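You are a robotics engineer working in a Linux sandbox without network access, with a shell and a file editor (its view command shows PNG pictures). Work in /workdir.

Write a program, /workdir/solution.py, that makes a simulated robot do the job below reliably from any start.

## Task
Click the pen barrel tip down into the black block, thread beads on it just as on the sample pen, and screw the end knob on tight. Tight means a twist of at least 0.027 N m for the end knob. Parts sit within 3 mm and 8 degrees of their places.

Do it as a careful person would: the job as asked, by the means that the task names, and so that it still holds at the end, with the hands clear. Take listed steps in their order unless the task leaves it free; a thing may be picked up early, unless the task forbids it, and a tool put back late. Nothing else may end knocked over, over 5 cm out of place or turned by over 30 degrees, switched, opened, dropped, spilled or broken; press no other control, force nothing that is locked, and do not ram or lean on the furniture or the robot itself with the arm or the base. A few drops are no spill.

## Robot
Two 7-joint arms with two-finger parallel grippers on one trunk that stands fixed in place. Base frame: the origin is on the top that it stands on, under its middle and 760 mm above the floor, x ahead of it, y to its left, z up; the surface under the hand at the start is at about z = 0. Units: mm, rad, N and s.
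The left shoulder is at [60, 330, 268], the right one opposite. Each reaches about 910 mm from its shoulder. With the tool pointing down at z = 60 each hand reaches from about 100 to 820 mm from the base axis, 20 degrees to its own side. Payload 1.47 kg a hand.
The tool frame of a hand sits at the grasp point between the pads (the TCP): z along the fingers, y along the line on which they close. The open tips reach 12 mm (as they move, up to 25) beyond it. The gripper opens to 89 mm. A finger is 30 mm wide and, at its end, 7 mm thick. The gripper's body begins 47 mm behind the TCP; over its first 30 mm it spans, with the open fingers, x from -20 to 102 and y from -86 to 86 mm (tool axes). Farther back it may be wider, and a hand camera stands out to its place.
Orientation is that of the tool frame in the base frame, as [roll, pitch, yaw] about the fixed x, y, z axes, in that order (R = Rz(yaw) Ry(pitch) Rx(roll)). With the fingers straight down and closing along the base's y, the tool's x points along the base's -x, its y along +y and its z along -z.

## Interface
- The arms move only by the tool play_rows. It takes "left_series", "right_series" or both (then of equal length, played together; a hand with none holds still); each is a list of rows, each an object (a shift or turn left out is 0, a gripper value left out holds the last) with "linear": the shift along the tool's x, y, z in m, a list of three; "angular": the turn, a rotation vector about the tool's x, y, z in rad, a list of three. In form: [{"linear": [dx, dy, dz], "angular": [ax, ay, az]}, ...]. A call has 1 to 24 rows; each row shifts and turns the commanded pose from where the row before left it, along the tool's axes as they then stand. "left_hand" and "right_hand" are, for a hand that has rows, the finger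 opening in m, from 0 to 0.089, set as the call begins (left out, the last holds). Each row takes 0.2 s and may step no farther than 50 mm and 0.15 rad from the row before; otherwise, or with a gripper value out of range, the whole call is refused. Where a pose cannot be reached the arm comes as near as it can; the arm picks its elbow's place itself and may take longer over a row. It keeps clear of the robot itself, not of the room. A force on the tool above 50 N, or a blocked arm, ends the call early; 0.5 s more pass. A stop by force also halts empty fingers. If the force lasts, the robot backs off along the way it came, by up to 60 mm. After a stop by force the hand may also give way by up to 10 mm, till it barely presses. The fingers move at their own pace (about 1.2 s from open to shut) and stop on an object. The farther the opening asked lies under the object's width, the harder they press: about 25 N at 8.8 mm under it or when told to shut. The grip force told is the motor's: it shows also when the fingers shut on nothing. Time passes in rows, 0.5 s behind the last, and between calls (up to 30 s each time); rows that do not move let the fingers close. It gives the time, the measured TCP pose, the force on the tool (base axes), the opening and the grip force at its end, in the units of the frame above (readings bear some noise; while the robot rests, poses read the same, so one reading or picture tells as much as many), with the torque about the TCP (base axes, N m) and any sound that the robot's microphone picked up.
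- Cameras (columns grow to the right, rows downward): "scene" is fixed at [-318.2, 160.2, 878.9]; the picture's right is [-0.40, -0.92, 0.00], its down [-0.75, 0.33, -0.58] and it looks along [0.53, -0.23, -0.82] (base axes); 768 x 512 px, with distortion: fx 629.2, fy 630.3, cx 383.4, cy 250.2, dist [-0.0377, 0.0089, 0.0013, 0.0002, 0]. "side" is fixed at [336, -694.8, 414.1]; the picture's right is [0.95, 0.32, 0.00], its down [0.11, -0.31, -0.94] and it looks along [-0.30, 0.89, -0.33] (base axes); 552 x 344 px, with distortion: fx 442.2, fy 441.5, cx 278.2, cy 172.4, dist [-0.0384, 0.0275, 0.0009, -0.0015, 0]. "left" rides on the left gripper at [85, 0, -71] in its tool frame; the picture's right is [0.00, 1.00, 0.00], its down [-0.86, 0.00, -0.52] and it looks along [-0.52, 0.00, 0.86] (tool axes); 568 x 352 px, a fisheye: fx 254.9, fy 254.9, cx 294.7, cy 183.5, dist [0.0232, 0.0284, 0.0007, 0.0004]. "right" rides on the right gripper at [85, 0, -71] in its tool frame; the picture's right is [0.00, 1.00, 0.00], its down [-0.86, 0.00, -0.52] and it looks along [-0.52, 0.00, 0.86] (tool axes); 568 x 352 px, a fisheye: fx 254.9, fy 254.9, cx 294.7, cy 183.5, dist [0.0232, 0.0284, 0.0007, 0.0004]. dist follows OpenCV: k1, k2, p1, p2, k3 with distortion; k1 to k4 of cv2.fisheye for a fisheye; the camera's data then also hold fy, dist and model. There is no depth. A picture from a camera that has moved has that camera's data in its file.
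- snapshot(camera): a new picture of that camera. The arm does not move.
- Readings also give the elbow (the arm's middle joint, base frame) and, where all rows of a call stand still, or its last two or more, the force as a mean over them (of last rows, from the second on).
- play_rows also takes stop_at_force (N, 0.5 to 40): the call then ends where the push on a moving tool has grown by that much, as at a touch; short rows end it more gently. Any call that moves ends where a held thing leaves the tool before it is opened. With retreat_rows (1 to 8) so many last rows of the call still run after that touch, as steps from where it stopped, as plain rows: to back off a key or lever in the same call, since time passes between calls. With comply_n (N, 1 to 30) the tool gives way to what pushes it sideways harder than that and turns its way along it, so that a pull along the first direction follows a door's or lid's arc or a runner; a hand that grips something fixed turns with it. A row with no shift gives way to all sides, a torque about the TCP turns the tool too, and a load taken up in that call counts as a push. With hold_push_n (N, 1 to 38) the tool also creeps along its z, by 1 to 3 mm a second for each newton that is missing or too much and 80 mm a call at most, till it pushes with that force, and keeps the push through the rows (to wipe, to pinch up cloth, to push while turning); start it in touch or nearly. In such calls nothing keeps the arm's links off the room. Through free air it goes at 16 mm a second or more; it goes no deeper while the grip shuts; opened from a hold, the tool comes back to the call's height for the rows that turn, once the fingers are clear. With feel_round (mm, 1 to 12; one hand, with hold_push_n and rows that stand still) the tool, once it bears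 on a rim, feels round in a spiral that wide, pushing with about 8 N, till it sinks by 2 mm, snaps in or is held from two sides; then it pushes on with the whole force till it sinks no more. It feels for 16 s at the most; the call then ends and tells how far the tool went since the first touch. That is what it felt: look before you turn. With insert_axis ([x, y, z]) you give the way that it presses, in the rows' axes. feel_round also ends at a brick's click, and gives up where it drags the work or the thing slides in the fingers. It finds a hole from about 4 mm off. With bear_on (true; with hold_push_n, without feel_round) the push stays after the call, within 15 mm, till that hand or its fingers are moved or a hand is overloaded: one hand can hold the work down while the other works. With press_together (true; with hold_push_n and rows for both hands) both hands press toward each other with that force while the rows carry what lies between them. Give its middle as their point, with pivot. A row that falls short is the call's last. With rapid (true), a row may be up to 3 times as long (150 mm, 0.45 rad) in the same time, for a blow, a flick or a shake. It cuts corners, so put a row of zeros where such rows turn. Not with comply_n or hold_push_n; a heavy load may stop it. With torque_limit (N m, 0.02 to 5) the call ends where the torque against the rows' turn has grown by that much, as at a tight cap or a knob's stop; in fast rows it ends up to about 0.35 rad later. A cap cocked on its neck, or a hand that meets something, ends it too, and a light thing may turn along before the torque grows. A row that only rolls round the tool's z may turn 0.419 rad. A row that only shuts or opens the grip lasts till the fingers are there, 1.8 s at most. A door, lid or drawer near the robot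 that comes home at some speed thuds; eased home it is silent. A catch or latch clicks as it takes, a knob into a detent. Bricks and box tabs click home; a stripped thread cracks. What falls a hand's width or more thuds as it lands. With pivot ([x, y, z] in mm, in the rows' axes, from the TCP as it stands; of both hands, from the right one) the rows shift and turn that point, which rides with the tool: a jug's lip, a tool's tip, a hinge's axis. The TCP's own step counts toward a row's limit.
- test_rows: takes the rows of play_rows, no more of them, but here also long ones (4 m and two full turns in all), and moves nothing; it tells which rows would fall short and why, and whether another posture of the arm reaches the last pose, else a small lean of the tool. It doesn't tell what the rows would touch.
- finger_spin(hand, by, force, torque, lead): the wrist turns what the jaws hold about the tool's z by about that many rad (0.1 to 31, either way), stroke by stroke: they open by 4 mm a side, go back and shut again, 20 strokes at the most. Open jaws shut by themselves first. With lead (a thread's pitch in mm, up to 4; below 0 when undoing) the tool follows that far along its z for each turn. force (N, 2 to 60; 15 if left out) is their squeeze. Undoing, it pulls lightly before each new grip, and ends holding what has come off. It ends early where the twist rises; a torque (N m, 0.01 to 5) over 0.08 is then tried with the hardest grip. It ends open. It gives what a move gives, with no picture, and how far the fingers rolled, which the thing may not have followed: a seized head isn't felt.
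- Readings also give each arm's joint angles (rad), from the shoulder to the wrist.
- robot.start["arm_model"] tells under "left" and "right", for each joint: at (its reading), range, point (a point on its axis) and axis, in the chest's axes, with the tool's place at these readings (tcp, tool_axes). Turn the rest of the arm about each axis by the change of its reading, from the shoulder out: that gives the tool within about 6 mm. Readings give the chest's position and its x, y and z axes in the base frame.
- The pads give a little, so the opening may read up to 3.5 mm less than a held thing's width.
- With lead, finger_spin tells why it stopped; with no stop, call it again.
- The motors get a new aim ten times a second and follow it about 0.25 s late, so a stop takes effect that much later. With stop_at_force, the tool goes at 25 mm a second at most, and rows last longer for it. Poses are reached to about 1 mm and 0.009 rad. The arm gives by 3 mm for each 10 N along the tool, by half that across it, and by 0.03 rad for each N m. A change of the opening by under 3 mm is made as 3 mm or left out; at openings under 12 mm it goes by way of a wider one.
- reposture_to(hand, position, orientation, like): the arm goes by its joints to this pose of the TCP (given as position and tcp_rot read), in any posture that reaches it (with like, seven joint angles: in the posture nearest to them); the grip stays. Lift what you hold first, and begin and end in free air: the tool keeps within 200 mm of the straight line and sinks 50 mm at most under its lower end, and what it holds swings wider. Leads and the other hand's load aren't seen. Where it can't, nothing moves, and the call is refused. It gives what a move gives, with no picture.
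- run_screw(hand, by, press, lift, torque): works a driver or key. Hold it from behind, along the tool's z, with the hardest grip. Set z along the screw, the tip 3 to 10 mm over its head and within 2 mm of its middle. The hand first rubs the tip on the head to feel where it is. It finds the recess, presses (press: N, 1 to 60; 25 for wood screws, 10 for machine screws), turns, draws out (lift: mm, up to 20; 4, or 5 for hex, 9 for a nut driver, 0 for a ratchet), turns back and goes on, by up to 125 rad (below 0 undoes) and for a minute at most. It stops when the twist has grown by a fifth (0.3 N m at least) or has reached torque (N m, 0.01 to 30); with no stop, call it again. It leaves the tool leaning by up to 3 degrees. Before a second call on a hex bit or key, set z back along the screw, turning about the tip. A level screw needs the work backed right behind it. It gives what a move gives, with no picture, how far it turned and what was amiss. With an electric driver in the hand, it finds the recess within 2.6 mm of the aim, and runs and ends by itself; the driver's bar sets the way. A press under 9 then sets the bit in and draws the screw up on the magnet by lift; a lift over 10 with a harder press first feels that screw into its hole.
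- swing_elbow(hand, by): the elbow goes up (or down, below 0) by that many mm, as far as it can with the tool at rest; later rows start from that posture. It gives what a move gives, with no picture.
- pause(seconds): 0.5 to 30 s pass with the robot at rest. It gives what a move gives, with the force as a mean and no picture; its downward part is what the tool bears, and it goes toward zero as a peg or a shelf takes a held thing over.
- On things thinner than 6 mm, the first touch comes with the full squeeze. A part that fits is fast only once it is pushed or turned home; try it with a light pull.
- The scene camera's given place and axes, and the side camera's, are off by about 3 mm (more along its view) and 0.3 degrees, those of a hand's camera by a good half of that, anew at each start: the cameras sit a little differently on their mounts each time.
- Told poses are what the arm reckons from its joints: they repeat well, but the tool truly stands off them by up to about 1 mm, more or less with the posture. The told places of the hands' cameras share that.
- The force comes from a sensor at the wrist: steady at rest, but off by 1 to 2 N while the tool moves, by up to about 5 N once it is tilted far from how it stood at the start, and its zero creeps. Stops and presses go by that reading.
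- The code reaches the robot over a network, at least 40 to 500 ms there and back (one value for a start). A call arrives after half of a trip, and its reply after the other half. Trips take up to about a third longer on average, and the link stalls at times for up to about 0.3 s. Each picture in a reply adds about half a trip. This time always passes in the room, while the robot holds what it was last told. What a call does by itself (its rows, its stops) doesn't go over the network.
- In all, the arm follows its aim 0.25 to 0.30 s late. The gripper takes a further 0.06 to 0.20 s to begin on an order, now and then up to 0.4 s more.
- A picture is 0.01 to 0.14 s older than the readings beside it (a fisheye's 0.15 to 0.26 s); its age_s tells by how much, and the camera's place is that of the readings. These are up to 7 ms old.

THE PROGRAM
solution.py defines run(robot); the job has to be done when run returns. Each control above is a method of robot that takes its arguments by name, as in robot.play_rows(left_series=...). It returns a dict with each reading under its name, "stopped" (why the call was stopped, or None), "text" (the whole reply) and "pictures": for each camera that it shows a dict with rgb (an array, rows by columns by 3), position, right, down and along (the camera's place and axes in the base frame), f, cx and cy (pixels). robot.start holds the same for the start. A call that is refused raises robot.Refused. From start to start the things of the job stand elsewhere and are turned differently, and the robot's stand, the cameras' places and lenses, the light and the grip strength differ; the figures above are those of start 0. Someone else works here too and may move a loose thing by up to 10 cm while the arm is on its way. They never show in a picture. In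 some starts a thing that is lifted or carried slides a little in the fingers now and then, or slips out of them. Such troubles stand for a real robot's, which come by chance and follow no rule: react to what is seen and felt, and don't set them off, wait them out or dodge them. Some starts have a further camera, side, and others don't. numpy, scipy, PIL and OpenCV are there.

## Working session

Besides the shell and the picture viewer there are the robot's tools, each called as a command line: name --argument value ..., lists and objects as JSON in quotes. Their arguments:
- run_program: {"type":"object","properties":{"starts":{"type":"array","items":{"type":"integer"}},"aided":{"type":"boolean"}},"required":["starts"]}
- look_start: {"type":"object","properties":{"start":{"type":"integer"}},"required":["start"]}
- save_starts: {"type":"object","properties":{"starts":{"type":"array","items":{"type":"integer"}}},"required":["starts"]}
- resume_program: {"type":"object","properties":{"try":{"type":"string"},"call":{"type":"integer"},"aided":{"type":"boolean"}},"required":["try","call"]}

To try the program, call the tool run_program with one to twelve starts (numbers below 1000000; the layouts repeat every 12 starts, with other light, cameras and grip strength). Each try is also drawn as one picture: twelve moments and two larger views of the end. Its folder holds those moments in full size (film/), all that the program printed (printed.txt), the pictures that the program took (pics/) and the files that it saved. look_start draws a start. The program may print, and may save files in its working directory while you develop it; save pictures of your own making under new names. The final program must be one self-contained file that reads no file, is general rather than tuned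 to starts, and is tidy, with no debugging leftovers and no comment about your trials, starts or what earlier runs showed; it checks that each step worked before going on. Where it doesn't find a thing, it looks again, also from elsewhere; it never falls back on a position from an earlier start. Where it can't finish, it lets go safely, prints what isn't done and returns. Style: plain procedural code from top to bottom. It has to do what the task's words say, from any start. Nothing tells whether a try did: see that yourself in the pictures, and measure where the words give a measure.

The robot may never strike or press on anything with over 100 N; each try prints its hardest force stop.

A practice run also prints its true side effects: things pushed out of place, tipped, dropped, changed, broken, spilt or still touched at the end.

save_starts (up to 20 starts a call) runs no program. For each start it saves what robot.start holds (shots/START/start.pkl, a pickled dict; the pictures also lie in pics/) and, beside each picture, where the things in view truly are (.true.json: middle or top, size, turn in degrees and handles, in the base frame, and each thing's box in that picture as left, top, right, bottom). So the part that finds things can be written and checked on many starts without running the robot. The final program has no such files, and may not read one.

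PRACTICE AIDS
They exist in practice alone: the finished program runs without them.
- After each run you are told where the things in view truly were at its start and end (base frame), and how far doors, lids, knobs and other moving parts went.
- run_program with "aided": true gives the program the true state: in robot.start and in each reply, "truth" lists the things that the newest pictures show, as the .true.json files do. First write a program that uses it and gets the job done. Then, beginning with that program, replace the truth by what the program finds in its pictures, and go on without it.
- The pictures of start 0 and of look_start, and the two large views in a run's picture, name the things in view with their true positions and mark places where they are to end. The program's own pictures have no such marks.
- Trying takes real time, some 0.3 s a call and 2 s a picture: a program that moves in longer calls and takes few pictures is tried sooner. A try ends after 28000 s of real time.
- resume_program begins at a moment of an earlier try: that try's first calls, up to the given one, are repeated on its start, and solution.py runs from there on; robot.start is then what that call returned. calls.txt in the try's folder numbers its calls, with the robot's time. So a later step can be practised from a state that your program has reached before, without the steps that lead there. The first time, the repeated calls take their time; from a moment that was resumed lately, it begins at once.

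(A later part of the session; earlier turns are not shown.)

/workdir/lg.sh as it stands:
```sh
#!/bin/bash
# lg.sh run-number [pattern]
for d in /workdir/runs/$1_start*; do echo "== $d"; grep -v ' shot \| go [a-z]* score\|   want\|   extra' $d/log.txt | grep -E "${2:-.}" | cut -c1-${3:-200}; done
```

run_program --starts '[156,158,167]' --aided true

```text
start 156: the program ran to its end; ended at 2180 s after 1068 calls; force stops 0; side effects: none; picture: runs/030_start156/film.png
truly, at the start (base frame, mm): steel pen block middle [164.0, 2.0, 24.0], turned -104.0 degrees; round bead middle [79.0, 159.0, 12.0], turned -94.0 degrees; spacer bead middle [42.0, 246.0, 9.0], turned -94.0 degrees; round bead middle [125.0, 198.0, 12.0], turned -94.0 degrees; spacer bead middle [33.0, 121.0, 9.0], turned -94.0 degrees; round bead middle [85.0, 243.0, 12.0], turned -94.0 degrees; spacer bead middle [122.0, 156.0, 9.0], turned -94.0 degrees; round bead middle [39.0, 204.0, 12.0], turned -94.0 degrees; spacer bead middle [76.0, 118.0, 9.0], turned -94.0 degrees; round bead middle [118.0, 114.0, 12.0], turned -94.0 degrees; pen barrel middle [93.0, -114.0, 20.0], turned -144.0 degrees; end knob middle [82.0, 201.0, 13.0], turned -94.0 degrees; beaded pen middle [481.0, 70.0, 13.0], turned -108.0 degrees; gem painting kit middle [417.0, 11.0, 10.0], turned -90.0 degrees; satin pouch middle [461.0, 30.0, 2.0], turned -90.0 degrees; mesh gift bag middle [499.0, 43.0, 1.0], turned -90.0 degrees
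truly, at the end (base frame, mm): steel pen block middle [164.0, 2.0, 24.0], turned -104.0 degrees; round bead middle [163.0, 2.0, 103.0], turned -55.0 degrees; spacer bead middle [42.0, 246.0, 9.0], turned -94.0 degrees; round bead middle [125.0, 198.0, 12.0], turned -94.0 degrees; spacer bead middle [33.0, 121.0, 9.0], turned -94.0 degrees; round bead middle [85.0, 243.0, 12.0], turned -94.0 degrees; spacer bead middle [122.0, 156.0, 9.0], turned -94.0 degrees; round bead middle [39.0, 204.0, 12.0], turned -94.0 degrees; spacer bead middle [146.0, 54.0, 3.0], turned 154.0 degrees; round bead middle [118.0, 114.0, 12.0], turned -94.0 degrees; pen barrel middle [163.0, 2.0, 95.0], turned 141.0 degrees; end knob middle [82.0, 201.0, 13.0], turned -94.0 degrees; rubber stamp middle [480.0, 550.0, 39.0], turned -80.0 degrees; ink pad middle [460.0, 680.0, 8.0], turned -90.0 degrees; filled resin mould middle [505.0, -450.0, 7.0], turned -90.0 degrees; badge blank middle [640.0, 590.0, 3.0], turned -90.0 degrees
truly, parts that move: flamingo pencil pouch flap turns from 0 (shut) to 40 (open) degrees: -0 at the start, -0 to -0 on the way, -0 at the end; flamingo pencil pouch zip slider slides from 0 (shut) to 209 (open) mm: 0 at the start, 0 to 0 on the way, 0 at the end; mesh zip pouch flap turns from 0 (shut) to 40 (open) degrees: -0 at the start, -0 to -0 on the way, -0 at the end; postal scale tare button slides from 0 (shut) to 2 (open) mm: -0 at the start, -0 to -0 on the way, -0 at the end; badge press lever turns from -80 (shut) to 6 (open) degrees: -80 at the start, -80 to -80 on the way, -80 at the end; mesh zip pouch zip slider slides from 0 (shut) to 181 (open) mm: 0 at the start, 0 to 0 on the way, 0 at the end

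start 158: the program ran to its end; ended at 861 s after 447 calls; force stops 0; side effects: none; picture: runs/030_start158/film.png
truly, at the start (base frame, mm): steel pen block middle [90.0, -77.0, 24.0], turned -90.0 degrees; round bead middle [22.0, 130.0, 12.0], turned -95.0 degrees; spacer bead middle [-13.0, 218.0, 9.0], turned -95.0 degrees; round bead middle [69.0, 168.0, 12.0], turned -95.0 degrees; spacer bead middle [-24.0, 92.0, 9.0], turned -95.0 degrees; round bead middle [30.0, 214.0, 12.0], turned -95.0 degrees; spacer bead middle [65.0, 126.0, 9.0], turned -95.0 degrees; round bead middle [-17.0, 176.0, 12.0], turned -95.0 degrees; spacer bead middle [19.0, 88.0, 9.0], turned -95.0 degrees; round bead middle [61.0, 84.0, 12.0], turned -95.0 degrees; pen barrel middle [79.0, -187.0, 20.0], turned -160.0 degrees; end knob middle [26.0, 172.0, 13.0], turned -95.0 degrees; rubber stamp middle [430.0, 500.0, 39.0], turned -80.0 degrees; ink pad middle [410.0, 630.0, 8.0], turned -90.0 degrees; flamingo pencil pouch zip slider middle [346.0, 119.0, 25.0], slid to 0.0 (shut 0.0, open 209.0); sample pen middle [152.0, 90.0, 100.0], turned -90.0 degrees
truly, at the end (base frame, mm): steel pen block middle [90.0, -77.0, 24.0], turned -90.0 degrees; round bead middle [89.0, -76.0, 103.0], turned -105.0 degrees; spacer bead middle [89.0, -76.0, 161.0], turned 63.0 degrees; round bead middle [90.0, -76.0, 120.0], turned -118.0 degrees; spacer bead middle [89.0, -76.0, 128.0], turned -107.0 degrees; round bead middle [89.0, -76.0, 136.0], turned 57.0 degrees; spacer bead middle [89.0, -76.0, 144.0], turned -151.0 degrees; round bead middle [89.0, -76.0, 152.0], turned -125.0 degrees; spacer bead middle [90.0, -77.0, 112.0], turned -158.0 degrees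; round bead middle [89.0, -76.0, 169.0], turned -125.0 degrees; pen barrel middle [90.0, -77.0, 96.0], turned 145.0 degrees; end knob middle [89.0, -76.0, 183.0], turned -99.0 degrees; badge press lever middle [772.0, 630.0, 250.0], turned to -80.0 degrees (shut -80.0, open 6.0); rubber stamp middle [430.0, 500.0, 39.0], turned -80.0 degrees; ink pad middle [410.0, 630.0, 8.0], turned -90.0 degrees; filled resin mould middle [455.0, -500.0, 7.0], turned -90.0 degrees
truly, parts that move: flamingo pencil pouch zip slider slides from 0 (shut) to 209 (open) mm: 0 at the start, 0 to 0 on the way, 0 at the end; badge press lever turns from -80 (shut) to 6 (open) degrees: -80 at the start, -80 to -80 on the way, -80 at the end; flamingo pencil pouch flap turns from 0 (shut) to 40 (open) degrees: -0 at the start, -0 to -0 on the way, -0 at the end

start 167: the program ran to its end; ended at 731 s after 456 calls; force stops 0; side effects: none; picture: runs/030_start167/film.png
truly, at the start (base frame, mm): steel pen block middle [163.0, 11.0, 24.0], turned -101.0 degrees; round bead middle [35.0, 149.0, 12.0], turned -83.0 degrees; spacer bead middle [-18.0, 227.0, 9.0], turned -83.0 degrees; round bead middle [73.0, 196.0, 12.0], turned -83.0 degrees; spacer bead middle [-3.0, 102.0, 9.0], turned -83.0 degrees; round bead middle [25.0, 232.0, 12.0], turned -83.0 degrees; spacer bead middle [78.0, 154.0, 9.0], turned -83.0 degrees; round bead middle [-13.0, 186.0, 12.0], turned -83.0 degrees; spacer bead middle [40.0, 107.0, 9.0], turned -83.0 degrees; round bead middle [82.0, 112.0, 12.0], turned -83.0 degrees; pen barrel middle [54.0, -120.0, 20.0], turned -174.0 degrees; end knob middle [30.0, 191.0, 13.0], turned -83.0 degrees; beaded pen middle [481.0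, 70.0, 13.0], turned -108.0 degrees; gem painting kit middle [417.0, 11.0, 10.0], turned -90.0 degrees; satin pouch middle [461.0, 30.0, 2.0], turned -90.0 degrees; mesh gift bag middle [499.0, 43.0, 1.0], turned -90.0 degrees
truly, at the end (base frame, mm): steel pen block middle [163.0, 11.0, 24.0], turned -101.0 degrees; round bead middle [165.0, 10.0, 103.0], turned -103.0 degrees; spacer bead middle [166.0, 10.0, 161.0], turned 77.0 degrees; round bead middle [165.0, 10.0, 120.0], turned -20.0 degrees; spacer bead middle [165.0, 10.0, 144.0], turned -157.0 degrees; round bead middle [164.0, 10.0, 136.0], turned 58.0 degrees; spacer bead middle [165.0, 10.0, 128.0], turned -110.0 degrees; round bead middle [165.0, 10.0, 152.0], turned -118.0 degrees; spacer bead middle [165.0, 10.0, 112.0], turned -107.0 degrees; round bead middle [166.0, 10.0, 169.0], turned -126.0 degrees; pen barrel middle [164.0, 11.0, 96.0], turned 140.0 degrees; end knob middle [165.0, 10.0, 183.0], turned 144.0 degrees; rubber stamp middle [480.0, 550.0, 39.0], turned -80.0 degrees; ink pad middle [460.0, 680.0, 8.0], turned -90.0 degrees; filled resin mould middle [505.0, -450.0, 7.0], turned -90.0 degrees; badge blank middle [640.0, 590.0, 3.0], turned -90.0 degrees
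truly, parts that move: flamingo pencil pouch flap turns from 0 (shut) to 40 (open) degrees: -0 at the start, -0 to -0 on the way, -0 at the end; flamingo pencil pouch zip slider slides from 0 (shut) to 209 (open) mm: 0 at the start, 0 to 0 on the way, 0 at the end; badge press lever turns from -80 (shut) to 6 (open) degrees: -80 at the start, -80 to -80 on the way, -80 at the end; mesh zip pouch flap turns from 0 (shut) to 40 (open) degrees: -0 at the start, -0 to -0 on the way, -0 at the end
```

```bash
cd /workdir && grep -v ' shot \| go [a-z]* score\|   extra' runs/030_start156/log.txt | cut -c1-220 | head -150
```

```text
  23.7 layout [201.5 140.5   0. ] 2.93 [164.     1.25  48.  ] -13.12 4.42 [ 80.   179.5    6.    86.88] 3.68
  36.2 sample r76,-31,4 s77,20,71 r78,43,64 s80,5,13 r68,7,14 s80,6,12 r79,46,14 s77,18,69 r73,44,-32 k82,3,10
  62.8 mat [ 79.5  180.     6.    85.62] 3.94
  62.8   want round [ 78.18 159.43  11.5 ] axis [0. 0. 1.] misfit 0.80 ratings [1.71 1.85 1.78] [ 82. -39.  -2.] TRUE round [79.0, 159.0, 12.0] off [-0.8  0.4 -0.5] tilt 0
  62.8   want spacer [ 41.38 247.     8.75] axis [0. 0. 1.] misfit 1.26 ratings [1.59 2.14 1.24] [84. 10. 49.] TRUE space [42.0, 246.0, 9.0] off [-0.6  1.  -0.2] tilt 0
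  62.8   want round [124.39 198.34  11.5 ] axis [0. 0. 1.] misfit 0.43 ratings [2.5  2.41 2.35] [85. 41. 69.] TRUE round [125.0, 198.0, 12.0] off [-0.6  0.3 -0.5] tilt 0
  62.8   want spacer [ 31.83 121.56   8.75] axis [0. 0. 1.] misfit 0.61 ratings [1.33 1.74 1.01] [87.  1.  4.] TRUE space [33.0, 121.0, 9.0] off [-1.2  0.6 -0.2] tilt 0
  62.8   want round [ 84.73 243.08  11.5 ] axis [0. 0. 1.] misfit 0.36 ratings [1.61 1.61 1.44] [69.  4.  8.] TRUE round [85.0, 243.0, 12.0] off [-0.3  0.1 -0.5] tilt 0
  62.8   want spacer [121.04 156.54   8.75] axis [0. 0. 1.] misfit 0.66 ratings [1.05 1.52 0.8 ] [86.  1.  2.] TRUE space [122.0, 156.0, 9.0] off [-1.   0.5 -0.2] tilt 0
  62.8   want round [ 38.21 204.76  11.5 ] axis [0. 0. 1.] misfit 1.18 ratings [1.93 2.26 1.86] [87. 41.  5.] TRUE round [39.0, 204.0, 12.0] off [-0.8  0.8 -0.5] tilt 0
  62.8   want spacer [ 75.05 117.55   8.75] axis [0. 0. 1.] misfit 0.75 ratings [1.25 2.14 1.22] [82. 10. 58.] TRUE space [76.0, 118.0, 9.0] off [-1.  -0.5 -0.2] tilt 0
  62.8   want round [118.27 114.35  11.5 ] axis [0. 0. 1.] misfit 1.13 ratings [2.23 2.08 2.06] [ 77.  54. -53.] TRUE round [118.0, 114.0, 12.0] off [ 0.3  0.4 -0.5] tilt 0
  62.8   want knob [ 82.56 201.66  12.5 ] axis [0. 0. 1.] misfit 0.48 ratings [0.8  1.   1.18] [83.  3. 10.] TRUE end k [82.0, 201.0, 13.0] off [ 0.6  0.7 -0.5] tilt 0
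  62.8 barrel [  72.5  -128.76   19.5    35.45] 3.77
  62.8 barrel choices [(15, 'left', 15), (10, 'left', 25), (-5, 'left', 35), (15, 'left', 5), (15, 'right', 15), (10, 'right', 25), (-5, 'right', 35), (-10, 'right', 5)]
  77.4 barrel near [  73.75 -127.76   19.5    35.45] 4.83 TRUE pen b [93.0, -114.0, 20.0] off [ 1.1  0.7 -0.5] tilt 90
  87.6 barrel held True 12.80
  94.9 block [164.   2.  48.] -15.00 7.88 TRUE steel [164.0, 2.0, 24.0] off [ 0.  0. 24.] tilt 0
 105.3 hole [-1.   -0.38] 4.85 gap 12.30 az 135.00 -15.00
 122.0 feed True 36.24 [-2.3  3.1  7.9]
 146.4 rod True 180.20
 147.6 fetch round [ 78.18 159.43   6.  ] (np.float32(1.7139506), array([0., 0., 1.])) attempt 0
 152.2 near round [ 0.35 -0.35  0.  ] [2.01 1.74 1.5 ] [ 73. -26.   4.] misfit 0.30 TRUE round [79.0, 159.0, 12.0] off [-0.5  0.1 -0.5] tilt 0
 160.7 grip 16.10 floor 0.10
 167.2 aim round [ 3.05  0.06 20.6 ] 2.16 TRUE round [165.0, 2.0, 204.0] off [-0.9 -0.2 -0.1] tilt 0
 167.2 rod seen [-0.05 -0.2 ] 2.78
 173.7 thread round depth 30.50 of 30 16.10
 176.0 on? round 0.37
 178.2 fetch spacer [ 41.38 247.     6.  ] (np.float32(2.1447392), array([0., 0., 1.])) attempt 0
 208.0 mat [ 80.   179.     6.    85.62] 4.02
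 208.0   want spacer [ 42.12 246.     8.75] axis [0. 0. 1.] misfit 0.91 ratings [1.92 2.94 1.66] [84.  8. 59.] TRUE space [42.0, 246.0, 9.0] off [ 0.1  0.  -0.2] tilt 0
 208.0   want round [124.44 197.45  11.5 ] axis [0. 0. 1.] misfit 0.40 ratings [3.21 2.74 2.36] [85. 41. 68.] TRUE round [125.0, 198.0, 12.0] off [-0.6 -0.6 -0.5] tilt 0
 208.0   want spacer [ 32.36 120.24   8.75] axis [0. 0. 1.] misfit 0.84 ratings [1.68 2.76 1.82] [91. -0.  2.] TRUE space [33.0, 121.0, 9.0] off [-0.6 -0.8 -0.2] tilt 0
 208.0   want round [ 84.82 242.53  11.5 ] axis [0. 0. 1.] misfit 0.36 ratings [1.94 1.75 1.51] [70.  4.  8.] TRUE round [85.0, 243.0, 12.0] off [-0.2 -0.5 -0.5] tilt 0
 208.0   want spacer [121.44 155.89   8.75] axis [0. 0. 1.] misfit 0.53 ratings [1.21 2.08 1.23] [85.  2.  4.] TRUE space [122.0, 156.0, 9.0] off [-0.6 -0.1 -0.2] tilt 0
 208.0   want round [ 38.78 204.17  11.5 ] axis [0. 0. 1.] misfit 0.66 ratings [2.5  2.26 1.84] [86. 39.  6.] TRUE round [39.0, 204.0, 12.0] off [-0.2  0.2 -0.5] tilt 0
 208.0   want spacer [ 75.34 117.     8.75] axis [0. 0. 1.] misfit 1.59 ratings [1.86 3.17 2.02] [87. -3. 48.] TRUE space [76.0, 117.0, 9.0] off [-0.7  0.  -0.2] tilt 0
 208.0   want round [118.   113.77  11.5 ] axis [0. 0. 1.] misfit 1.23 ratings [2.7  2.48 2.14] [ 77.  56. -54.] TRUE round [118.0, 114.0, 12.0] off [ 0.  -0.2 -0.5] tilt 0
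 208.0   want knob [ 81.85 200.77  12.5 ] axis [0. 0. 1.] misfit 0.37 ratings [0.9  1.03 1.27] [84.  3.  9.] TRUE end k [82.0, 201.0, 13.0] off [-0.2 -0.2 -0.5] tilt 0
 208.0 fetch spacer [ 42.12 246.     6.  ] (np.float32(2.9382458), array([0., 0., 1.])) attempt 1
 247.2 mat [ 79.   179.5    6.    85.62] 4.07
 247.2   want spacer [ 41.35 245.92   8.75] axis [0. 0. 1.] misfit 0.81 ratings [1.86 3.04 1.56] [83. 10. 60.] TRUE space [42.0, 246.0, 9.0] off [-0.7 -0.1 -0.2] tilt 0
 247.2   want round [123.67 197.61  11.5 ] axis [0. 0. 1.] misfit 0.38 ratings [2.82 2.01 2.17] [83. 43. 70.] TRUE round [125.0, 198.0, 12.0] off [-1.3 -0.4 -0.5] tilt 0
 247.2   want spacer [ 31.82 120.44   8.75] axis [0. 0. 1.] misfit 0.66 ratings [1.59 2.22 1.27] [88.  1.  4.] TRUE space [33.0, 121.0, 9.0] off [-1.2 -0.6 -0.2] tilt 0
 247.2   want round [ 83.88 242.5   11.5 ] axis [0. 0. 1.] misfit 0.33 ratings [2.16 1.57 1.84] [69.  4.  8.] TRUE round [85.0, 243.0, 12.0] off [-1.1 -0.5 -0.5] tilt 0
 247.2   want spacer [120.77 156.19   8.75] axis [0. 0. 1.] misfit 0.51 ratings [1.25 1.92 1.36] [85.  2.  5.] TRUE space [122.0, 156.0, 9.0] off [-1.2  0.2 -0.2] tilt 0
 247.2   want round [ 37.89 204.06  11.5 ] axis [0. 0. 1.] misfit 0.65 ratings [2.69 1.83 2.1 ] [87. 42.  5.] TRUE round [39.0, 204.0, 12.0] off [-1.1  0.1 -0.5] tilt 0
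 247.2   want spacer [ 74.76 117.38   8.75] axis [0. 0. 1.] misfit 0.58 ratings [1.74 2.8  1.38] [81. 11. 62.] TRUE space [76.0, 117.0, 9.0] off [-1.2  0.4 -0.2] tilt 0
 247.2   want round [117.4 114.1  11.5] axis [0. 0. 1.] misfit 1.18 ratings [2.66 1.95 2.14] [ 76.  55. -53.] TRUE round [118.0, 114.0, 12.0] off [-0.6  0.1 -0.5] tilt 0
 247.2   want knob [ 81.07 200.73  12.5 ] axis [0. 0. 1.] misfit 0.51 ratings [0.78 0.83 1.2 ] [84.  3.  9.] TRUE end k [82.0, 201.0, 13.0] off [-0.9 -0.3 -0.5] tilt 0
 247.2 fetch spacer [ 41.35 245.92   6.  ] (np.float32(3.044325), array([0., 0., 1.])) attempt 2
 247.2 bring out right (28, 12.5) put lean 28 [ 41.35 245.92   6.  ] [0. 0. 1.]
 267.4 tight 9.16 5
 267.4 unreachable right hand would fall short: row 7 (row 7: the arm would meet the robot's body; short by 24.0 mm and 0.0 rad; no clear posture reaches the last pose f
 268.9 tight 5.36 5
 268.9 unreachable right hand would fall short: row 7 (row 7: the arm would meet the robot's body; short by 30.0 mm and 0.0 rad; no clear posture reaches the last pose f
 292.4 mat [ 79.5  180.     6.    85.62] 4.10
 292.4   want spacer [ 41.5  246.55   8.75] axis [0. 0. 1.] misfit 1.10 ratings [1.59 2.58 1.47] [83. 10. 53.] TRUE space [42.0, 246.0, 9.0] off [-0.5  0.6 -0.2] tilt 0
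 292.4   want round [123.73 198.22  11.5 ] axis [0. 0. 1.] misfit 0.41 ratings [2.83 2.55 2.43] [85. 40. 68.] TRUE round [125.0, 198.0, 12.0] off [-1.3  0.2 -0.5] tilt 0
 292.4   want spacer [ 31.74 121.46   8.75] axis [0. 0. 1.] misfit 0.55 ratings [1.37 1.71 1.02] [87.  2.  6.] TRUE space [33.0, 121.0, 9.0] off [-1.3  0.5 -0.2] tilt 0
 292.4   want round [ 84.27 243.11  11.5 ] axis [0. 0. 1.] misfit 0.39 ratings [1.82 1.68 1.58] [69.  4.  7.] TRUE round [85.0, 243.0, 12.0] off [-0.7  0.1 -0.5] tilt 0
 292.4   want spacer [120.46 156.58   8.75] axis [0. 0. 1.] misfit 0.44 ratings [0.95 1.51 0.81] [84.  2.  6.] TRUE space [122.0, 156.0, 9.0] off [-1.5  0.6 -0.2] tilt 0
 292.4   want round [ 38.49 204.67  11.5 ] axis [0. 0. 1.] misfit 0.66 ratings [2.26 2.15 1.93] [87. 41.  5.] TRUE round [39.0, 204.0, 12.0] off [-0.5  0.7 -0.5] tilt 0
 292.4   want spacer [ 74.53 118.21   8.75] axis [0. 0. 1.] misfit 0.64 ratings [1.44 2.36 1.07] [81. 11. 60.] TRUE space [76.0, 117.0, 9.0] off [-1.5  1.2 -0.2] tilt 0
 292.4   want round [117.38 114.73  11.5 ] axis [0. 0. 1.] misfit 1.31 ratings [2.51 2.34 2.22] [ 78.  57. -55.] TRUE round [118.0, 114.0, 12.0] off [-0.6  0.7 -0.5] tilt 0
 292.4   want knob [188.02 105.89   9.  ] axis [0.8 0.  0.6] misfit 0.35 ratings [2.01 1.57 2.38] [87.  4. 15.] TRUE round [118.0, 114.0, 12.0] off [70.  -8.1 -3. ] tilt 0
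 292.4 fetch spacer [ 41.5  246.55   6.  ] (np.float32(2.5778887), array([0., 0., 1.])) attempt 3
 332.2 mat [ 79.5  179.5    6.    85.62] 4.13
 357.9   want spacer [ 41.39 246.05   8.75] axis [0. 0. 1.] misfit 0.68 ratings [1.65 2.6  1.47] [83. 10. 64.] TRUE space [42.0, 246.0, 9.0] off [-0.6  0.  -0.2] tilt 0
 357.9   want round [123.84 197.72  11.5 ] axis [0. 0. 1.] misfit 0.41 ratings [2.74 2.51 2.42] [85. 41. 68.] TRUE round [125.0, 198.0, 12.0] off [-1.2 -0.3 -0.5] tilt 0
 357.9   want spacer [120.59 156.07   8.75] axis [0. 0. 1.] misfit 0.54 ratings [1.14 1.46 1.06] [86.  2.  5.] TRUE space [122.0, 156.0, 9.0] off [-1.4  0.1 -0.2] tilt 0
 357.9   want round [ 83.68 243.02  11.5 ] axis [0. 0. 1.] misfit 0.30 ratings [2.   1.48 1.62] [68.  4.  9.] TRUE round [85.0, 243.0, 12.0] off [-1.3  0.  -0.5] tilt 0
 357.9   want spacer [ 32.1  120.74   8.75] axis [0. 0. 1.] misfit 0.58 ratings [1.28 1.95 1.11] [87.  1.  4.] TRUE space [33.0, 121.0, 9.0] off [-0.9 -0.3 -0.2] tilt 0
 357.9   want round [ 38.13 204.65  11.5 ] axis [0. 0. 1.] misfit 0.40 ratings [2.68 2.46 2.1 ] [83. 46.  8.] TRUE round [39.0, 204.0, 12.0] off [-0.9  0.7 -0.5] tilt 0
 357.9   want spacer [ 74.74 117.35   8.75] axis [0. 0. 1.] misfit 0.67 ratings [1.36 2.53 1.22] [81. 10. 60.] TRUE space [76.0, 117.0, 9.0] off [-1.3  0.4 -0.2] tilt 0
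 357.9   want round [117.5  114.32  11.5 ] axis [0. 0. 1.] misfit 1.28 ratings [2.48 2.32 2.24] [ 78.  56. -55.] TRUE round [118.0, 114.0, 12.0] off [-0.5  0.3 -0.5] tilt 0
 357.9   want knob [178.8 107.7   9. ] axis [ 0.4 -0.7  0.6] misfit 0.56 ratings [1.85 1.64 1.69] [86.  4. 15.] TRUE round [118.0, 114.0, 12.0] off [60.8 -6.3 -3. ] tilt 0
 357.9 fetch spacer [ 41.39 246.05   6.  ] (np.float32(2.6018941), array([0., 0., 1.])) attempt 4
 389.2 mat [ 79.   179.5    6.    85.62] 4.14
 389.2   want spacer [ 74.64 117.38   8.75] axis [0. 0. 1.] misfit 0.89 ratings [1.49 2.35 1.47] [80. 12. 56.] TRUE space [76.0, 117.0, 9.0] off [-1.4  0.4 -0.2] tilt 0
 389.2   want round [123.53 197.5   11.5 ] axis [0. 0. 1.] misfit 0.38 ratings [2.9  2.66 2.24] [85. 40. 67.] TRUE round [125.0, 198.0, 12.0] off [-1.5 -0.5 -0.5] tilt 0
 389.2   want spacer [ 32.12 120.44   8.75] axis [0. 0. 1.] misfit 0.30 ratings [1.16 1.5  1.04] [83.  3.  9.] TRUE space [33.0, 121.0, 9.0] off [-0.9 -0.6 -0.2] tilt 0
 389.2   want round [ 83.64 242.74  11.5 ] axis [0. 0. 1.] misfit 0.46 ratings [1.92 1.68 1.72] [70.  3.  6.] TRUE round [85.0, 243.0, 12.0] off [-1.4 -0.3 -0.5] tilt 0
 389.2   want spacer [120.52 155.74   8.75] axis [0. 0. 1.] misfit 0.46 ratings [1.03 1.35 0.76] [83.  2.  7.] TRUE space [122.0, 156.0, 9.0] off [-1.5 -0.3 -0.2] tilt 0
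 389.2   want round [ 37.78 203.84  11.5 ] axis [0. 0. 1.] misfit 0.60 ratings [2.53 2.49 2.05] [87. 44.  5.] TRUE round [39.0, 204.0, 12.0] off [-1.2 -0.2 -0.5] tilt 0
 389.2   want spacer [ 41.23 245.7    8.75] axis [0. 0. 1.] misfit 0.59 ratings [1.39 2.47 1.58] [81. 12. 60.] TRUE space [42.0, 246.0, 9.0] off [-0.8 -0.3 -0.2] tilt 0
 389.2   want round [117.15 114.11  11.5 ] axis [0. 0. 1.] misfit 1.05 ratings [2.46 2.31 2.01] [ 77.  54. -51.] TRUE round [118.0, 114.0, 12.0] off [-0.8  0.1 -0.5] tilt 0
 389.2   want knob [ 29.77 255.57  12.3 ] axis [1. 0. 0.] misfit 0.96 ratings [1.03 0.98 1.03] [86.  1. 10.] TRUE space [42.0, 246.0, 9.0] off [-12.2   9.6   3.3] tilt 0
 389.2 fetch spacer [ 74.64 117.38   6.  ] (np.float32(2.345359), array([0., 0., 1.])) attempt 5
 401.4 near spacer [-3.9   3.34  0.  ] [0.32 0.26 0.33] [84.  2. 10.] misfit 5.58 TRUE space [33.0, 121.0, 9.0] off [37.7 -0.3 -0.2] tilt 0
 422.5 mat [ 79.   179.5    6.    85.62] 4.13
 422.5   want spacer [ 40.89 246.05   8.75] axis [0. 0. 1.] misfit 0.59 ratings [1.67 2.85 1.66] [81. 12. 63.] TRUE space [42.0, 246.0, 9.0] off [-1.1  0.  -0.2] tilt 0
 422.5   want round [123.29 197.86  11.5 ] axis [0. 0. 1.] misfit 0.36 ratings [3.11 2.53 2.45] [85. 41. 68.] TRUE round [125.0, 198.0, 12.0] off [-1.7 -0.1 -0.5] tilt 0
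 422.5   want spacer [196.71 107.17   5.98] axis [0.8 0.  0.6] misfit 0.42 ratings [1.27 2.47 1.03] [88.  4. 17.] TRUE round [118.0, 114.0, 12.0] off [78.7 -6.8 -6. ] tilt 0
 422.5   want round [ 83.88 242.92  11.5 ] axis [0. 0. 1.] misfit 0.38 ratings [2.16 1.69 1.84] [69.  4.  7.] TRUE round [85.0, 243.0, 12.0] off [-1.1 -0.1 -0.5] tilt 0
 422.5   want spacer [ 31.33 120.39   8.75] axis [0. 0. 1.] misfit 0.32 ratings [1.34 1.85 1.2 ] [83.  3.  8.] TRUE space [33.0, 121.0, 9.0] off [-1.7 -0.6 -0.2] tilt 0
 422.5   want round [ 37.56 204.06  11.5 ] axis [0. 0. 1.] misfit 0.59 ratings [2.72 2.21 1.99] [87. 44.  6.] TRUE round [39.0, 204.0, 12.0] off [-1.4  0.1 -0.5] tilt 0
 422.5   want spacer [ 97.17 165.15   8.75] axis [0. 0. 1.] misfit 0.64 ratings [1.65 2.71 1.58] [81. 10. 60.] TRUE space [99.0, 165.0, 9.0] off [-1.8  0.1 -0.2] tilt 0
 422.5   want round [116.9  113.99  11.5 ] axis [0. 0. 1.] misfit 1.30 ratings [2.72 2.22 2.28] [ 78.  57. -55.] TRUE round [118.0, 114.0, 12.0] off [-1.1 -0.  -0.5] tilt 0
 422.5   want knob [ 26.01 255.17  12.3 ] axis [-1.  0.  0.] misfit 0.30 ratings [1.75 1.49 1.75] [87.  2. 13.] TRUE space [42.0, 246.0, 9.0] off [-16.    9.2   3.3] tilt 0
 422.5 fetch spacer [ 40.89 246.05   6.  ] (np.float32(2.8547602), array([0., 0., 1.])) attempt 6
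 455.0 mat [ 79.5  179.     6.    85.62] 4.09
 455.0   want spacer [ 41.39 246.23   8.75] axis [0. 0. 1.] misfit 0.73 ratings [1.64 2.58 1.49] [83. 11. 61.] TRUE space [42.0, 246.0, 9.0] off [-0.6  0.2 -0.2] tilt 0
 455.0   want round [124.03 198.    11.5 ] axis [0. 0. 1.] misfit 0.52 ratings [2.85 2.93 2.27] [86. 40. 66.] TRUE round [125.0, 198.0, 12.0] off [-1.   0.  -0.5] tilt 0
 455.0   want spacer [ 31.83 120.44   8.75] axis [0. 0. 1.] misfit 0.59 ratings [1.24 1.8  1.02] [88.  2.  5.] TRUE space [33.0, 121.0, 9.0] off [-1.2 -0.6 -0.2] tilt 0
 455.0   want round [ 84.15 242.77  11.5 ] axis [0. 0. 1.] misfit 0.35 ratings [1.93 1.85 1.57] [70.  4.  8.] TRUE round [85.0, 243.0, 12.0] off [-0.9 -0.2 -0.5] tilt 0
 455.0   want spacer [120.79 156.     8.75] axis [0. 0. 1.] misfit 0.59 ratings [1.05 1.62 0.78] [85.  1.  3.] TRUE space [122.0, 156.0, 9.0] off [-1.2  0.  -0.2] tilt 0
 455.0   want round [ 38.05 204.45  11.5 ] axis [0. 0. 1.] misfit 0.76 ratings [2.45 2.56 2.  ] [87. 44.  6.] TRUE round [39.0, 204.0, 12.0] off [-0.9  0.4 -0.5] tilt 0
 455.0   want spacer [ 97.8  165.12   8.75] axis [0. 0. 1.] misfit 0.64 ratings [1.42 2.39 1.27] [81. 12. 59.] TRUE space [99.0, 165.0, 9.0] off [-1.2  0.1 -0.2] tilt 0
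 455.0   want round [117.7 113.8  11.5] axis [0. 0. 1.] misfit 1.03 ratings [2.52 2.52 2.3 ] [ 79.  52. -51.] TRUE round [118.0, 114.0, 12.0] off [-0.3 -0.2 -0.5] tilt 0
 455.0   want knob [ 81.15 201.19  12.5 ] axis [0. 0. 1.] misfit 1.15 ratings [0.68 0.68 0.87] [84.  3. 10.] TRUE end k [82.0, 201.0, 13.0] off [-0.8  0.2 -0.5] tilt 0
 455.0 fetch spacer [ 41.39 246.23   6.  ] (np.float32(2.5799236), array([0., 0., 1.])) attempt 7
 495.6 mat [ 79.5  180.     6.    85.62] 4.17
 532.7   want spacer [ 41.27 246.31   8.75] axis [0. 0. 1.] misfit 1.07 ratings [1.72 3.02 1.49] [85.  9. 55.] TRUE space [42.0, 246.0, 9.0] off [-0.7  0.3 -0.2] tilt 0
 532.7   want round [123.73 198.    11.5 ] axis [0. 0. 1.] misfit 0.39 ratings [3.02 2.6  2.46] [85. 41. 68.] TRUE round [125.0, 198.0, 12.0] off [-1.3  0.  -0.5] tilt 0
 532.7   want spacer [ 31.97 120.71   8.75] axis [0. 0. 1.] misfit 0.66 ratings [1.34 2.05 1.12] [88.  1.  4.] TRUE space [33.0, 121.0, 9.0] off [-1.  -0.3 -0.2] tilt 0
 532.7   want round [ 85.44 242.38  11.5 ] axis [0. 0. 1.] misfit 0.27 ratings [2.21 1.79 1.79] [68.  4. 10.] TRUE round [85.0, 243.0, 12.0] off [ 0.4 -0.6 -0.5] tilt 0
 532.7   want spacer [121.56 155.6    8.75] axis [0. 0. 1.] misfit 0.77 ratings [1.38 2.29 1.33] [89. -0.  2.] TRUE space [122.0, 156.0, 9.0] off [-0.4 -0.4 -0.2] tilt 0
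 532.7   want round [ 38.17 204.56  11.5 ] axis [0. 0. 1.] misfit 0.67 ratings [2.54 2.35 2.05] [88. 42.  5.] TRUE round [39.0, 204.0, 12.0] off [-0.8  0.6 -0.5] tilt 0
 532.7   want spacer [ 98.51 164.71   8.75] axis [0. 0. 1.] misfit 2.81 ratings [2.15 3.02 1.48] [90. -3. 19.] TRUE space [99.0, 165.0, 9.0] off [-0.5 -0.3 -0.2] tilt 0
 532.7   want round [117.62 114.6   11.5 ] axis [0. 0. 1.] misfit 1.27 ratings [2.77 2.41 2.25] [ 78.  56. -55.] TRUE round [118.0, 114.0, 12.0] off [-0.4  0.6 -0.5] tilt 0
 532.7   want knob [ 81.72 200.7   12.5 ] axis [0. 0. 1.] misfit 0.17 ratings [1.16 1.43 2.04] [85.  2.  8.] TRUE end k [82.0, 201.0, 13.0] off [-0.3 -0.3 -0.5] tilt 0
 532.7 fetch spacer [ 41.27 246.31   6.  ] (np.float32(3.0204067), array([0., 0., 1.])) attempt 8
 578.6 mat [ 80.   180.     6.    86.25] 4.05
 578.6   want spacer [ 98.77 165.23   8.75] axis [0. 0. 1.] misfit 0.79 ratings [2.14 3.44 2.28] [84.  9. 61.] TRUE space [99.0, 165.0, 9.0] off [-0.2  0.2 -0.2] tilt 0
 578.6   want round [124.77 197.97  11.5 ] axis [0. 0. 1.] misfit 0.44 ratings [3.08 2.54 2.14] [83. 44. 72.] TRUE round [125.0, 198.0, 12.0] off [-0.2 -0.  -0.5] tilt 0
 578.6   want spacer [ 32.59 120.48   8.75] axis [0. 0. 1.] misfit 0.86 ratings [2.01 2.79 1.89] [91. -0.  2.] TRUE space [33.0, 121.0, 9.0] off [-0.4 -0.5 -0.2] tilt 0
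 578.6   want round [ 85.12 242.76  11.5 ] axis [0. 0. 1.] misfit 0.29 ratings [2.31 1.75 1.84] [69.  4.  9.] TRUE round [85.0, 243.0, 12.0] off [ 0.1 -0.2 -0.5] tilt 0
 578.6   want spacer [121.55 156.22   8.75] axis [0. 0. 1.] misfit 0.54 ratings [1.23 1.98 1.44] [85.  2.  4.] TRUE space [122.0, 156.0, 9.0] off [-0.4  0.2 -0.2] tilt 0
 578.6   want round [ 39.06 204.17  11.5 ] axis [0. 0. 1.] misfit 0.49 ratings [2.61 2.29 1.8 ] [85. 46.  7.] TRUE round [39.0, 204.0, 12.0] off [ 0.1  0.2 -0.5] tilt 0
 578.6   want spacer [ 42.37 246.14   8.75] axis [0. 0. 1.] misfit 0.72 ratings [1.75 2.93 1.64] [83. 10. 59.] TRUE space [42.0, 246.0, 9.0] off [ 0.4  0.1 -0.2] tilt 0
 578.6   want round [118.33 114.33  11.5 ] axis [0. 0. 1.] misfit 1.43 ratings [3.09 2.73 2.25] [ 78.  58. -57.] TRUE round [118.0, 114.0, 12.0] off [ 0.3  0.3 -0.5] tilt 0
 578.6   want knob [ 82.16 200.96  12.5 ] axis [0. 0. 1.] misfit 0.97 ratings [0.8  0.75 0.94] [83.  3. 10.] TRUE end k [82.0, 201.0, 13.0] off [ 0.2 -0.  -0.5] tilt 0
 578.6 fetch spacer [ 98.77 165.23   6.  ] (np.float32(3.438654), array([0., 0., 1.])) attempt 9
 594.7 near spacer [-1.72 -0.37  0.  ] [1.52 2.37 1.59] [80. 14. 68.] misfit 0.35 TRUE space [99.0, 165.0, 9.0] off [-1.9 -0.1 -0.2] tilt 0
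 603.5 grip 12.10 floor 0.10
 608.9 SLIP [146.8  60.9 240.9] stopped (right hand): the held thing left the tool; the commanded pose is now the measured one
 608.9 travel stopped stopped (right hand): the held thing left the tool; the commanded pose is now the measured one
 613.0 on? spacer -0.08
 616.5 tight 10.26 0
 625.3 felt False 3.17 of 5.50
 645.1 mat [ 80.   179.5    6.    86.25] 3.97
 669.0   want spacer [234.06 121.19   5.98] axis [0.  0.8 0.6] misfit 0.74 ratings [1.52 1.56 1.47] [76. 26. 58.] TRUE space [146.0, 54.0, 3.0] off [88.1 67.2  3. ] tilt 0
 669.0   want round [124.57 197.82  11.5 ] axis [0. 0. 1.] misfit 0.32 ratings [3.01 2.2  2.2 ] [82. 43. 69.] TRUE round [125.0, 198.0, 12.0] off [-0.4 -0.2 -0.5] tilt 0
 669.0   want spacer [ 32.59 120.38   8.75] axis [0. 0. 1.] misfit 0.87 ratings [2.11 2.92 1.98] [91. -0.  1.] TRUE space [33.0, 121.0, 9.0] off [-0.4 -0.6 -0.2] tilt 0
 669.0   want round [ 85.   242.66  11.5 ] axis [0. 0. 1.] misfit 0.29 ratings [2.23 1.67 1.76] [68.  4.  9.] TRUE round [85.0, 243.0, 12.0] off [ 0.  -0.3 -0.5] tilt 0
 669.0   want spacer [121.44 156.06   8.75] axis [0. 0. 1.] misfit 0.52 ratings [1.4  2.12 1.36] [84.  2.  4.] TRUE space [122.0, 156.0, 9.0] off [-0.6  0.1 -0.2] tilt 0
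 669.0   want round [ 38.83 204.26  11.5 ] axis [0. 0. 1.] misfit 0.48 ratings [2.49 2.05 1.68] [84. 45.  7.] TRUE round [39.0, 204.0, 12.0] off [-0.2  0.3 -0.5] tilt 0
 669.0   want spacer [146.27  54.02   2.75] axis [0. 0. 1.] misfit 0.71 ratings [1.9  2.97 1.9 ] [83.  8. 62.] TRUE space [146.0, 54.0, 3.0] off [ 0.3  0.  -0.2] tilt 0
 669.0   want round [118.33 114.16  11.5 ] axis [0. 0. 1.] misfit 1.38 ratings [3.04 2.46 2.29] [ 77.  57. -56.] TRUE round [118.0, 114.0, 12.0] off [ 0.3  0.2 -0.5] tilt 0
```

```bash
cd /workdir && grep -v ' shot \|   want\|   extra' runs/030_start156/log.txt | cut -c1-200 | sed -n '28,140p' | grep -v ' go right score\| mat \[' | head -90; ./lg.sh 030 'bring|tight|unreach|detour|SLIP|Done|Not|CRASH|on\?|felt|spin|pull' 160 | sed -n '/start158/,$p'
```

```text
 167.2 aim round [ 3.05  0.06 20.6 ] 2.16 TRUE round [165.0, 2.0, 204.0] off [-0.9 -0.2 -0.1] tilt 0
 167.2 rod seen [-0.05 -0.2 ] 2.78
 173.7 thread round depth 30.50 of 30 16.10
 176.0 on? round 0.37
 178.2 fetch spacer [ 41.38 247.     6.  ] (np.float32(2.1447392), array([0., 0., 1.])) attempt 0
 208.0 fetch spacer [ 42.12 246.     6.  ] (np.float32(2.9382458), array([0., 0., 1.])) attempt 1
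 247.2 fetch spacer [ 41.35 245.92   6.  ] (np.float32(3.044325), array([0., 0., 1.])) attempt 2
 247.2 bring out right (28, 12.5) put lean 28 [ 41.35 245.92   6.  ] [0. 0. 1.]
 267.4 tight 9.16 5
 267.4 unreachable right hand would fall short: row 7 (row 7: the arm would meet the robot's body; short by 24.0 mm and 0.0 rad; no clear posture reaches the last pose f
 268.9 tight 5.36 5
 268.9 unreachable right hand would fall short: row 7 (row 7: the arm would meet the robot's body; short by 30.0 mm and 0.0 rad; no clear posture reaches the last pose f
 292.4 fetch spacer [ 41.5  246.55   6.  ] (np.float32(2.5778887), array([0., 0., 1.])) attempt 3
 357.9 fetch spacer [ 41.39 246.05   6.  ] (np.float32(2.6018941), array([0., 0., 1.])) attempt 4
 389.2 fetch spacer [ 74.64 117.38   6.  ] (np.float32(2.345359), array([0., 0., 1.])) attempt 5
 401.4 near spacer [-3.9   3.34  0.  ] [0.32 0.26 0.33] [84.  2. 10.] misfit 5.58 TRUE space [33.0, 121.0, 9.0] off [37.7 -0.3 -0.2] tilt 0
 422.5 fetch spacer [ 40.89 246.05   6.  ] (np.float32(2.8547602), array([0., 0., 1.])) attempt 6
 455.0 fetch spacer [ 41.39 246.23   6.  ] (np.float32(2.5799236), array([0., 0., 1.])) attempt 7
 532.7 fetch spacer [ 41.27 246.31   6.  ] (np.float32(3.0204067), array([0., 0., 1.])) attempt 8
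 578.6 fetch spacer [ 98.77 165.23   6.  ] (np.float32(3.438654), array([0., 0., 1.])) attempt 9
 594.7 near spacer [-1.72 -0.37  0.  ] [1.52 2.37 1.59] [80. 14. 68.] misfit 0.35 TRUE space [99.0, 165.0, 9.0] off [-1.9 -0.1 -0.2] tilt 0
 603.5 grip 12.10 floor 0.10
 608.9 SLIP [146.8  60.9 240.9] stopped (right hand): the held thing left the tool; the commanded pose is now the measured one
 608.9 travel stopped stopped (right hand): the held thing left the tool; the commanded pose is now the measured one
 613.0 on? spacer -0.08
 616.5 tight 10.26 0
 625.3 felt False 3.17 of 5.50
 669.0 fetch spacer [234.06 121.19   0.  ] (np.float32(1.5580375), array([0.  , 0.77, 0.64])) attempt 0
 738.7 fetch spacer [ 13.74 192.02   6.  ] (np.float32(1.4770559), array([-0.5 , -0.87,  0.  ])) attempt 1
 738.7 bring out right (0, -9) put lean 0 [ 13.74 192.02   6.  ] [-0.5  -0.87  0.  ]
 762.0 near spacer [ 5.39 -0.67  0.  ] [0.42 0.54 0.31] [83.  3. 11.] misfit 4.89 TRUE round [39.0, 204.0, 12.0] off [-19.9 -12.7  -3.2] tilt 0
 859.3 fetch spacer [  47.11 -155.64    0.  ] (np.float32(1.4587061), array([-0.66, -0.38,  0.64])) attempt 2
== /workdir/runs/030_start158
  84.6 tight 16.97 -2
 210.9 on? round 0.73
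 221.1 tight 13.10 13
 252.3 on? spacer 0.66
 289.7 on? round 1.22
 292.8 bring out right (12, 11) put lean 12 [-23.91  92.09   6.  ] [0. 0. 1.]
 402.7 on? spacer 1.51
 411.4 tight 15.61 13
 411.4 unreachable right hand would fall short: row 3, 4, 5, 6, 7 (row 3: the arm would meet the other arm; short by 26.0 mm and 0.0 rad; another posture of the
 413.2 tight 13.81 13
 447.2 on? round 2.64
 484.4 on? spacer 0.62
 522.2 on? round 2.02
 565.3 on? spacer 1.52
 571.4 tight 13.12 13
 601.7 on? round 3.30
 637.4 knob pull stopped in row 6 (right hand): the force on the tool changed by as much as was asked; the commanded pose now lies on the row's line, as far alo
 668.6 spin 6.00 None [-0.19 -0.7  -1.5 ] [0.01, 0.05, 0.02] None
 699.2 spin 6.00 None [ 0.51 -1.2  -1.  ] [0.01, 0.06, 0.02] None
 729.9 spin 6.00 None [-0.19  1.   -1.8 ] [0.01, 0.04, 0.02] None
 760.9 spin 6.00 None [ 0.61  0.2  -3.  ] [0.02, 0.05, 0.01] None
 791.4 spin 6.00 None [-0.49 -0.1  -2.5 ] [0.03, 0.07, 0.02] None
 822.2 spin 6.00 None [-1.29 -0.3  -4.  ] [0.02, 0.05, 0.02] None
 836.3 spin 0.04 the twist at the wrist rose to the torque asked for [ 0.11 -0.6  -2.6 ] [0.02, 0.06, 0.01] None
 850.4 spin 0.02 the twist at the wrist rose to the torque asked for [ 0.31 -0.6  -3.5 ] [0.01, 0.03, 0.01] None
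Done: the barrel is seated, 9 beads are threaded and the knob is tight.
== /workdir/runs/030_start167
 169.1 on? round 0.53
 197.5 on? spacer 0.89
 229.3 on? round 1.17
 259.7 on? spacer 0.58
 262.5 bring out right (20, 11.5) put lean 20 [ 25.5  232.27   6.  ] [0. 0. 1.]
 360.3 on? round 1.07
 393.8 on? spacer 1.91
 424.1 on? round 1.53
 457.4 on? spacer 0.59
 485.4 on? round 2.45
 515.0 knob pull stopped in row 6 (right hand): the force on the tool changed by as much as was asked; the commanded pose now lies on the row's line, as far alo
 545.2 spin 6.00 None [-0.87 -0.82 -1.4 ] [-0.07, 0.02, 0.0] None
 574.6 spin 6.00 None [-0.67  0.88 -1.8 ] [-0.05, 0.01, 0.01] None
 604.2 spin 6.00 None [ 0.33 -0.42 -1.7 ] [-0.05, 0.03, 0.0] None
 633.7 spin 6.00 None [ 0.83 -0.02 -2.7 ] [-0.06, 0.03, -0.01] None
 663.1 spin 6.00 None [ 0.83  0.28 -4.  ] [-0.04, 0.03, 0.0] None
 693.5 spin 6.00 None [ 1.03 -0.92 -3.3 ] [-0.02, 0.02, 0.01] None
 708.5 spin 0.52 the twist at the wrist rose to the torque asked for [-0.07  0.78 -3.2 ] [-0.01, 0.02, 0.0] None
 722.2 spin 0.02 the twist at the wrist rose to the torque asked for [ 0.53  0.78 -2.2 ] [-0.04, 0.03, 0.0] None
Done: the barrel is seated, 9 beads are threaded and the knob is tight.
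```

```bash
cd /workdir && grep -v ' shot \|   want\|   extra' runs/030_start156/log.txt | cut -c1-200 | grep -v ' go right score\| mat \[' | sed -n '/^ 859.3/,$p' | head -70; grep -c extra runs/030_start156/log.txt; grep '^  62.8   extra\|^ 208.0   extra' runs/030_start156/log.txt | cut -c1-140; grep -h 'extra' runs/030_start158/log.txt runs/030_start167/log.txt | cut -c1-140 | head -40
```

```text
 859.3 fetch spacer [  47.11 -155.64    0.  ] (np.float32(1.4587061), array([-0.66, -0.38,  0.64])) attempt 2
 964.7 fetch spacer [ 41.39 245.89   6.  ] (np.float32(2.548303), array([0., 0., 1.])) attempt 3
 964.7 bring out right (28, 12.5) put lean 28 [ 41.39 245.89   6.  ] [0. 0. 1.]
 999.2 tight 9.08 5
 999.2 unreachable right hand would fall short: row 7 (row 7: the arm would meet the robot's body; short by 25.0 mm and 0.0 rad; no clear posture reaches the last pose f
1000.6 tight 5.20 5
1000.6 unreachable right hand would fall short: row 6, 7 (row 6: the arm would meet the robot's body; short by 7.0 mm and 0.0 rad; no clear posture reaches the last pose
1087.0 fetch spacer [-72.2  -15.09   0.  ] (np.float32(1.5293094), array([-0.  , -0.77,  0.64])) attempt 4
1190.8 fetch spacer [227.89 157.03  48.  ] (np.float32(1.2868273), array([-0.87,  0.5 ,  0.  ])) attempt 5
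1190.8 bring out left (28, 12.5) put lean 28 [227.89 157.03  48.  ] [-0.87  0.5   0.  ]
1232.8 go left score 10 az 30
1232.8 tight 9.67 5
1234.8 near spacer [-0.15  1.53  0.  ] [0.68 0.44 1.18] [84. 15. 36.] misfit 4.85 TRUE space [122.0, 156.0, 9.0] off [105.7   2.6  41.8] tilt 0
1327.4 detour right 10.13 24 3
1336.0 detour right 5.74 24 3
1345.5 fetch spacer [223.81 136.81  48.  ] (np.float32(1.5886323), array([0.5 , 0.87, 0.  ])) attempt 6
1360.8 detour right 9.35 24 3
1443.3 fetch spacer [145.22  53.55   0.  ] (np.float32(2.5997448), array([0., 0., 1.])) attempt 7
1549.4 fetch spacer [237.22 122.46   0.  ] (np.float32(1.6504674), array([0.  , 0.77, 0.64])) attempt 8
1657.2 fetch spacer [146.38  53.2    0.  ] (np.float32(2.8746555), array([0., 0., 1.])) attempt 9
1753.7 fetch spacer [  95.89 -119.38    0.  ] (np.float32(1.4194856), array([-0.66, -0.38,  0.64])) attempt 10
1753.7 bring out right (12, 11) put lean 12 [  95.89 -119.38    0.  ] [-0.66 -0.38  0.64]
1789.0 near spacer [4.91 4.29 0.  ] [0.93 0.96 0.64] [70. 20. 46.] misfit 2.20 TRUE round [163.0, 2.0, 103.0] off [ -62.2 -117.1  -97. ] tilt 0
1791.8 no floor [ 0.61  0.97 15.53] stopped in row 1 (right hand): the force on the tool changed by as much as was asked; the commanded pose now lies on the row's line, as far along as the tool got
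1807.3 detour right 12.52 24 3
1886.5 fetch spacer [ 41.61 245.81   6.  ] (np.float32(2.8517067), array([0., 0., 1.])) attempt 11
1932.5 detour right 11.93 24 3
2010.3 fetch spacer [ 100.66 -116.83    0.  ] (np.float32(1.5331204), array([0.87, 0.5 , 0.  ])) attempt 12
2010.3 bring out right (-45, -13) put lean 28 [ 100.66 -116.83    0.  ] [0.87 0.5  0.  ]
2029.3 near spacer [-3.08  0.55  0.  ] [1.14 1.32 0.67] [76. 16. 41.] misfit 1.70 TRUE round [163.0, 2.0, 103.0] off [ -65.4 -118.3  -96.6] tilt 0
2136.1 fetch spacer [135.11 -54.18   0.  ] (np.float32(0.98389846), array([-0.  , -0.77,  0.64])) attempt 13
2136.1 bring out right (0, 11) put lean 0 [135.11 -54.18   0.  ] [-0.   -0.77  0.64]
2170.6 near spacer [ 1.18 -3.2   0.  ] [0.35 0.27 0.35] [76. 18. 53.] misfit 3.31 TRUE space [146.0, 54.0, 3.0] off [  -9.7 -111.4   -0.2] tilt 0
Not done: threading the beads, screwing the knob on tight. Reason: the next part (spacer) cannot be found or taken.
340
  62.8   extra [ 20.63 110.75   6.  ] 0.59 [87.  1. 10.] least misfit 2.05
 208.0   extra [179.22 108.49   0.  ] 1.14 [82.  6. 20.] least misfit 0.88
 208.0   extra [ 31.88 253.15   6.  ] 0.99 [86.  1. 10.] least misfit 1.22
 208.0   extra [129.47 103.77   6.  ] 0.81 [83.  2. 10.] least misfit 1.99
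 208.0   extra [138.99 244.97   6.  ] 0.76 [86.  1.  9.] least misfit 1.50
 208.0   extra [ 21.37 109.63   6.  ] 0.61 [86.  1. 10.] least misfit 2.01
  69.7   extra [-35.38  82.99   6.  ] 0.66 [83.  6. 15.] least misfit 1.78
  69.7   extra [-23. 228.   6.] 0.57 [84.  6. 15.] least misfit 1.99
 363.5   extra [72.77 73.11  6.  ] 0.87 [82.  5. 15.] least misfit 1.32
 363.5   extra [-36.1   81.51   6.  ] 0.57 [83.  6. 16.] least misfit 1.93
 363.5   extra [-20.62 228.12   6.  ] 0.56 [84.  6. 16.] least misfit 1.98
  51.7   extra [-29.24 235.76   6.  ] 0.65 [88.  2. 16.] least misfit 1.87
  51.7   extra [ 96.9  103.38   6.  ] 0.62 [84.  2. 18.] least misfit 1.78
  51.7   extra [-11.65  89.58   6.  ] 0.59 [87.  1. 16.] least misfit 2.01
 322.5   extra [168.33 137.44   0.  ] 1.41 [79. 22. 55.] least misfit 2.01
 322.5   extra [168.74 158.36   0.  ] 1.39 [77. 21. 55.] least misfit 2.30
 322.5   extra [ 45.32 261.25   0.  ] 0.96 [84. 18. 54.] least misfit 1.89
 322.5   extra [ 74.43 250.2    6.  ] 0.83 [87.  1. 17.] least misfit 1.58
 322.5   extra [-30.99 236.01   6.  ] 0.71 [88.  1. 16.] least misfit 1.89
 322.5   extra [-13.38  90.74   6.  ] 0.63 [87.  1. 16.] least misfit 2.02
```

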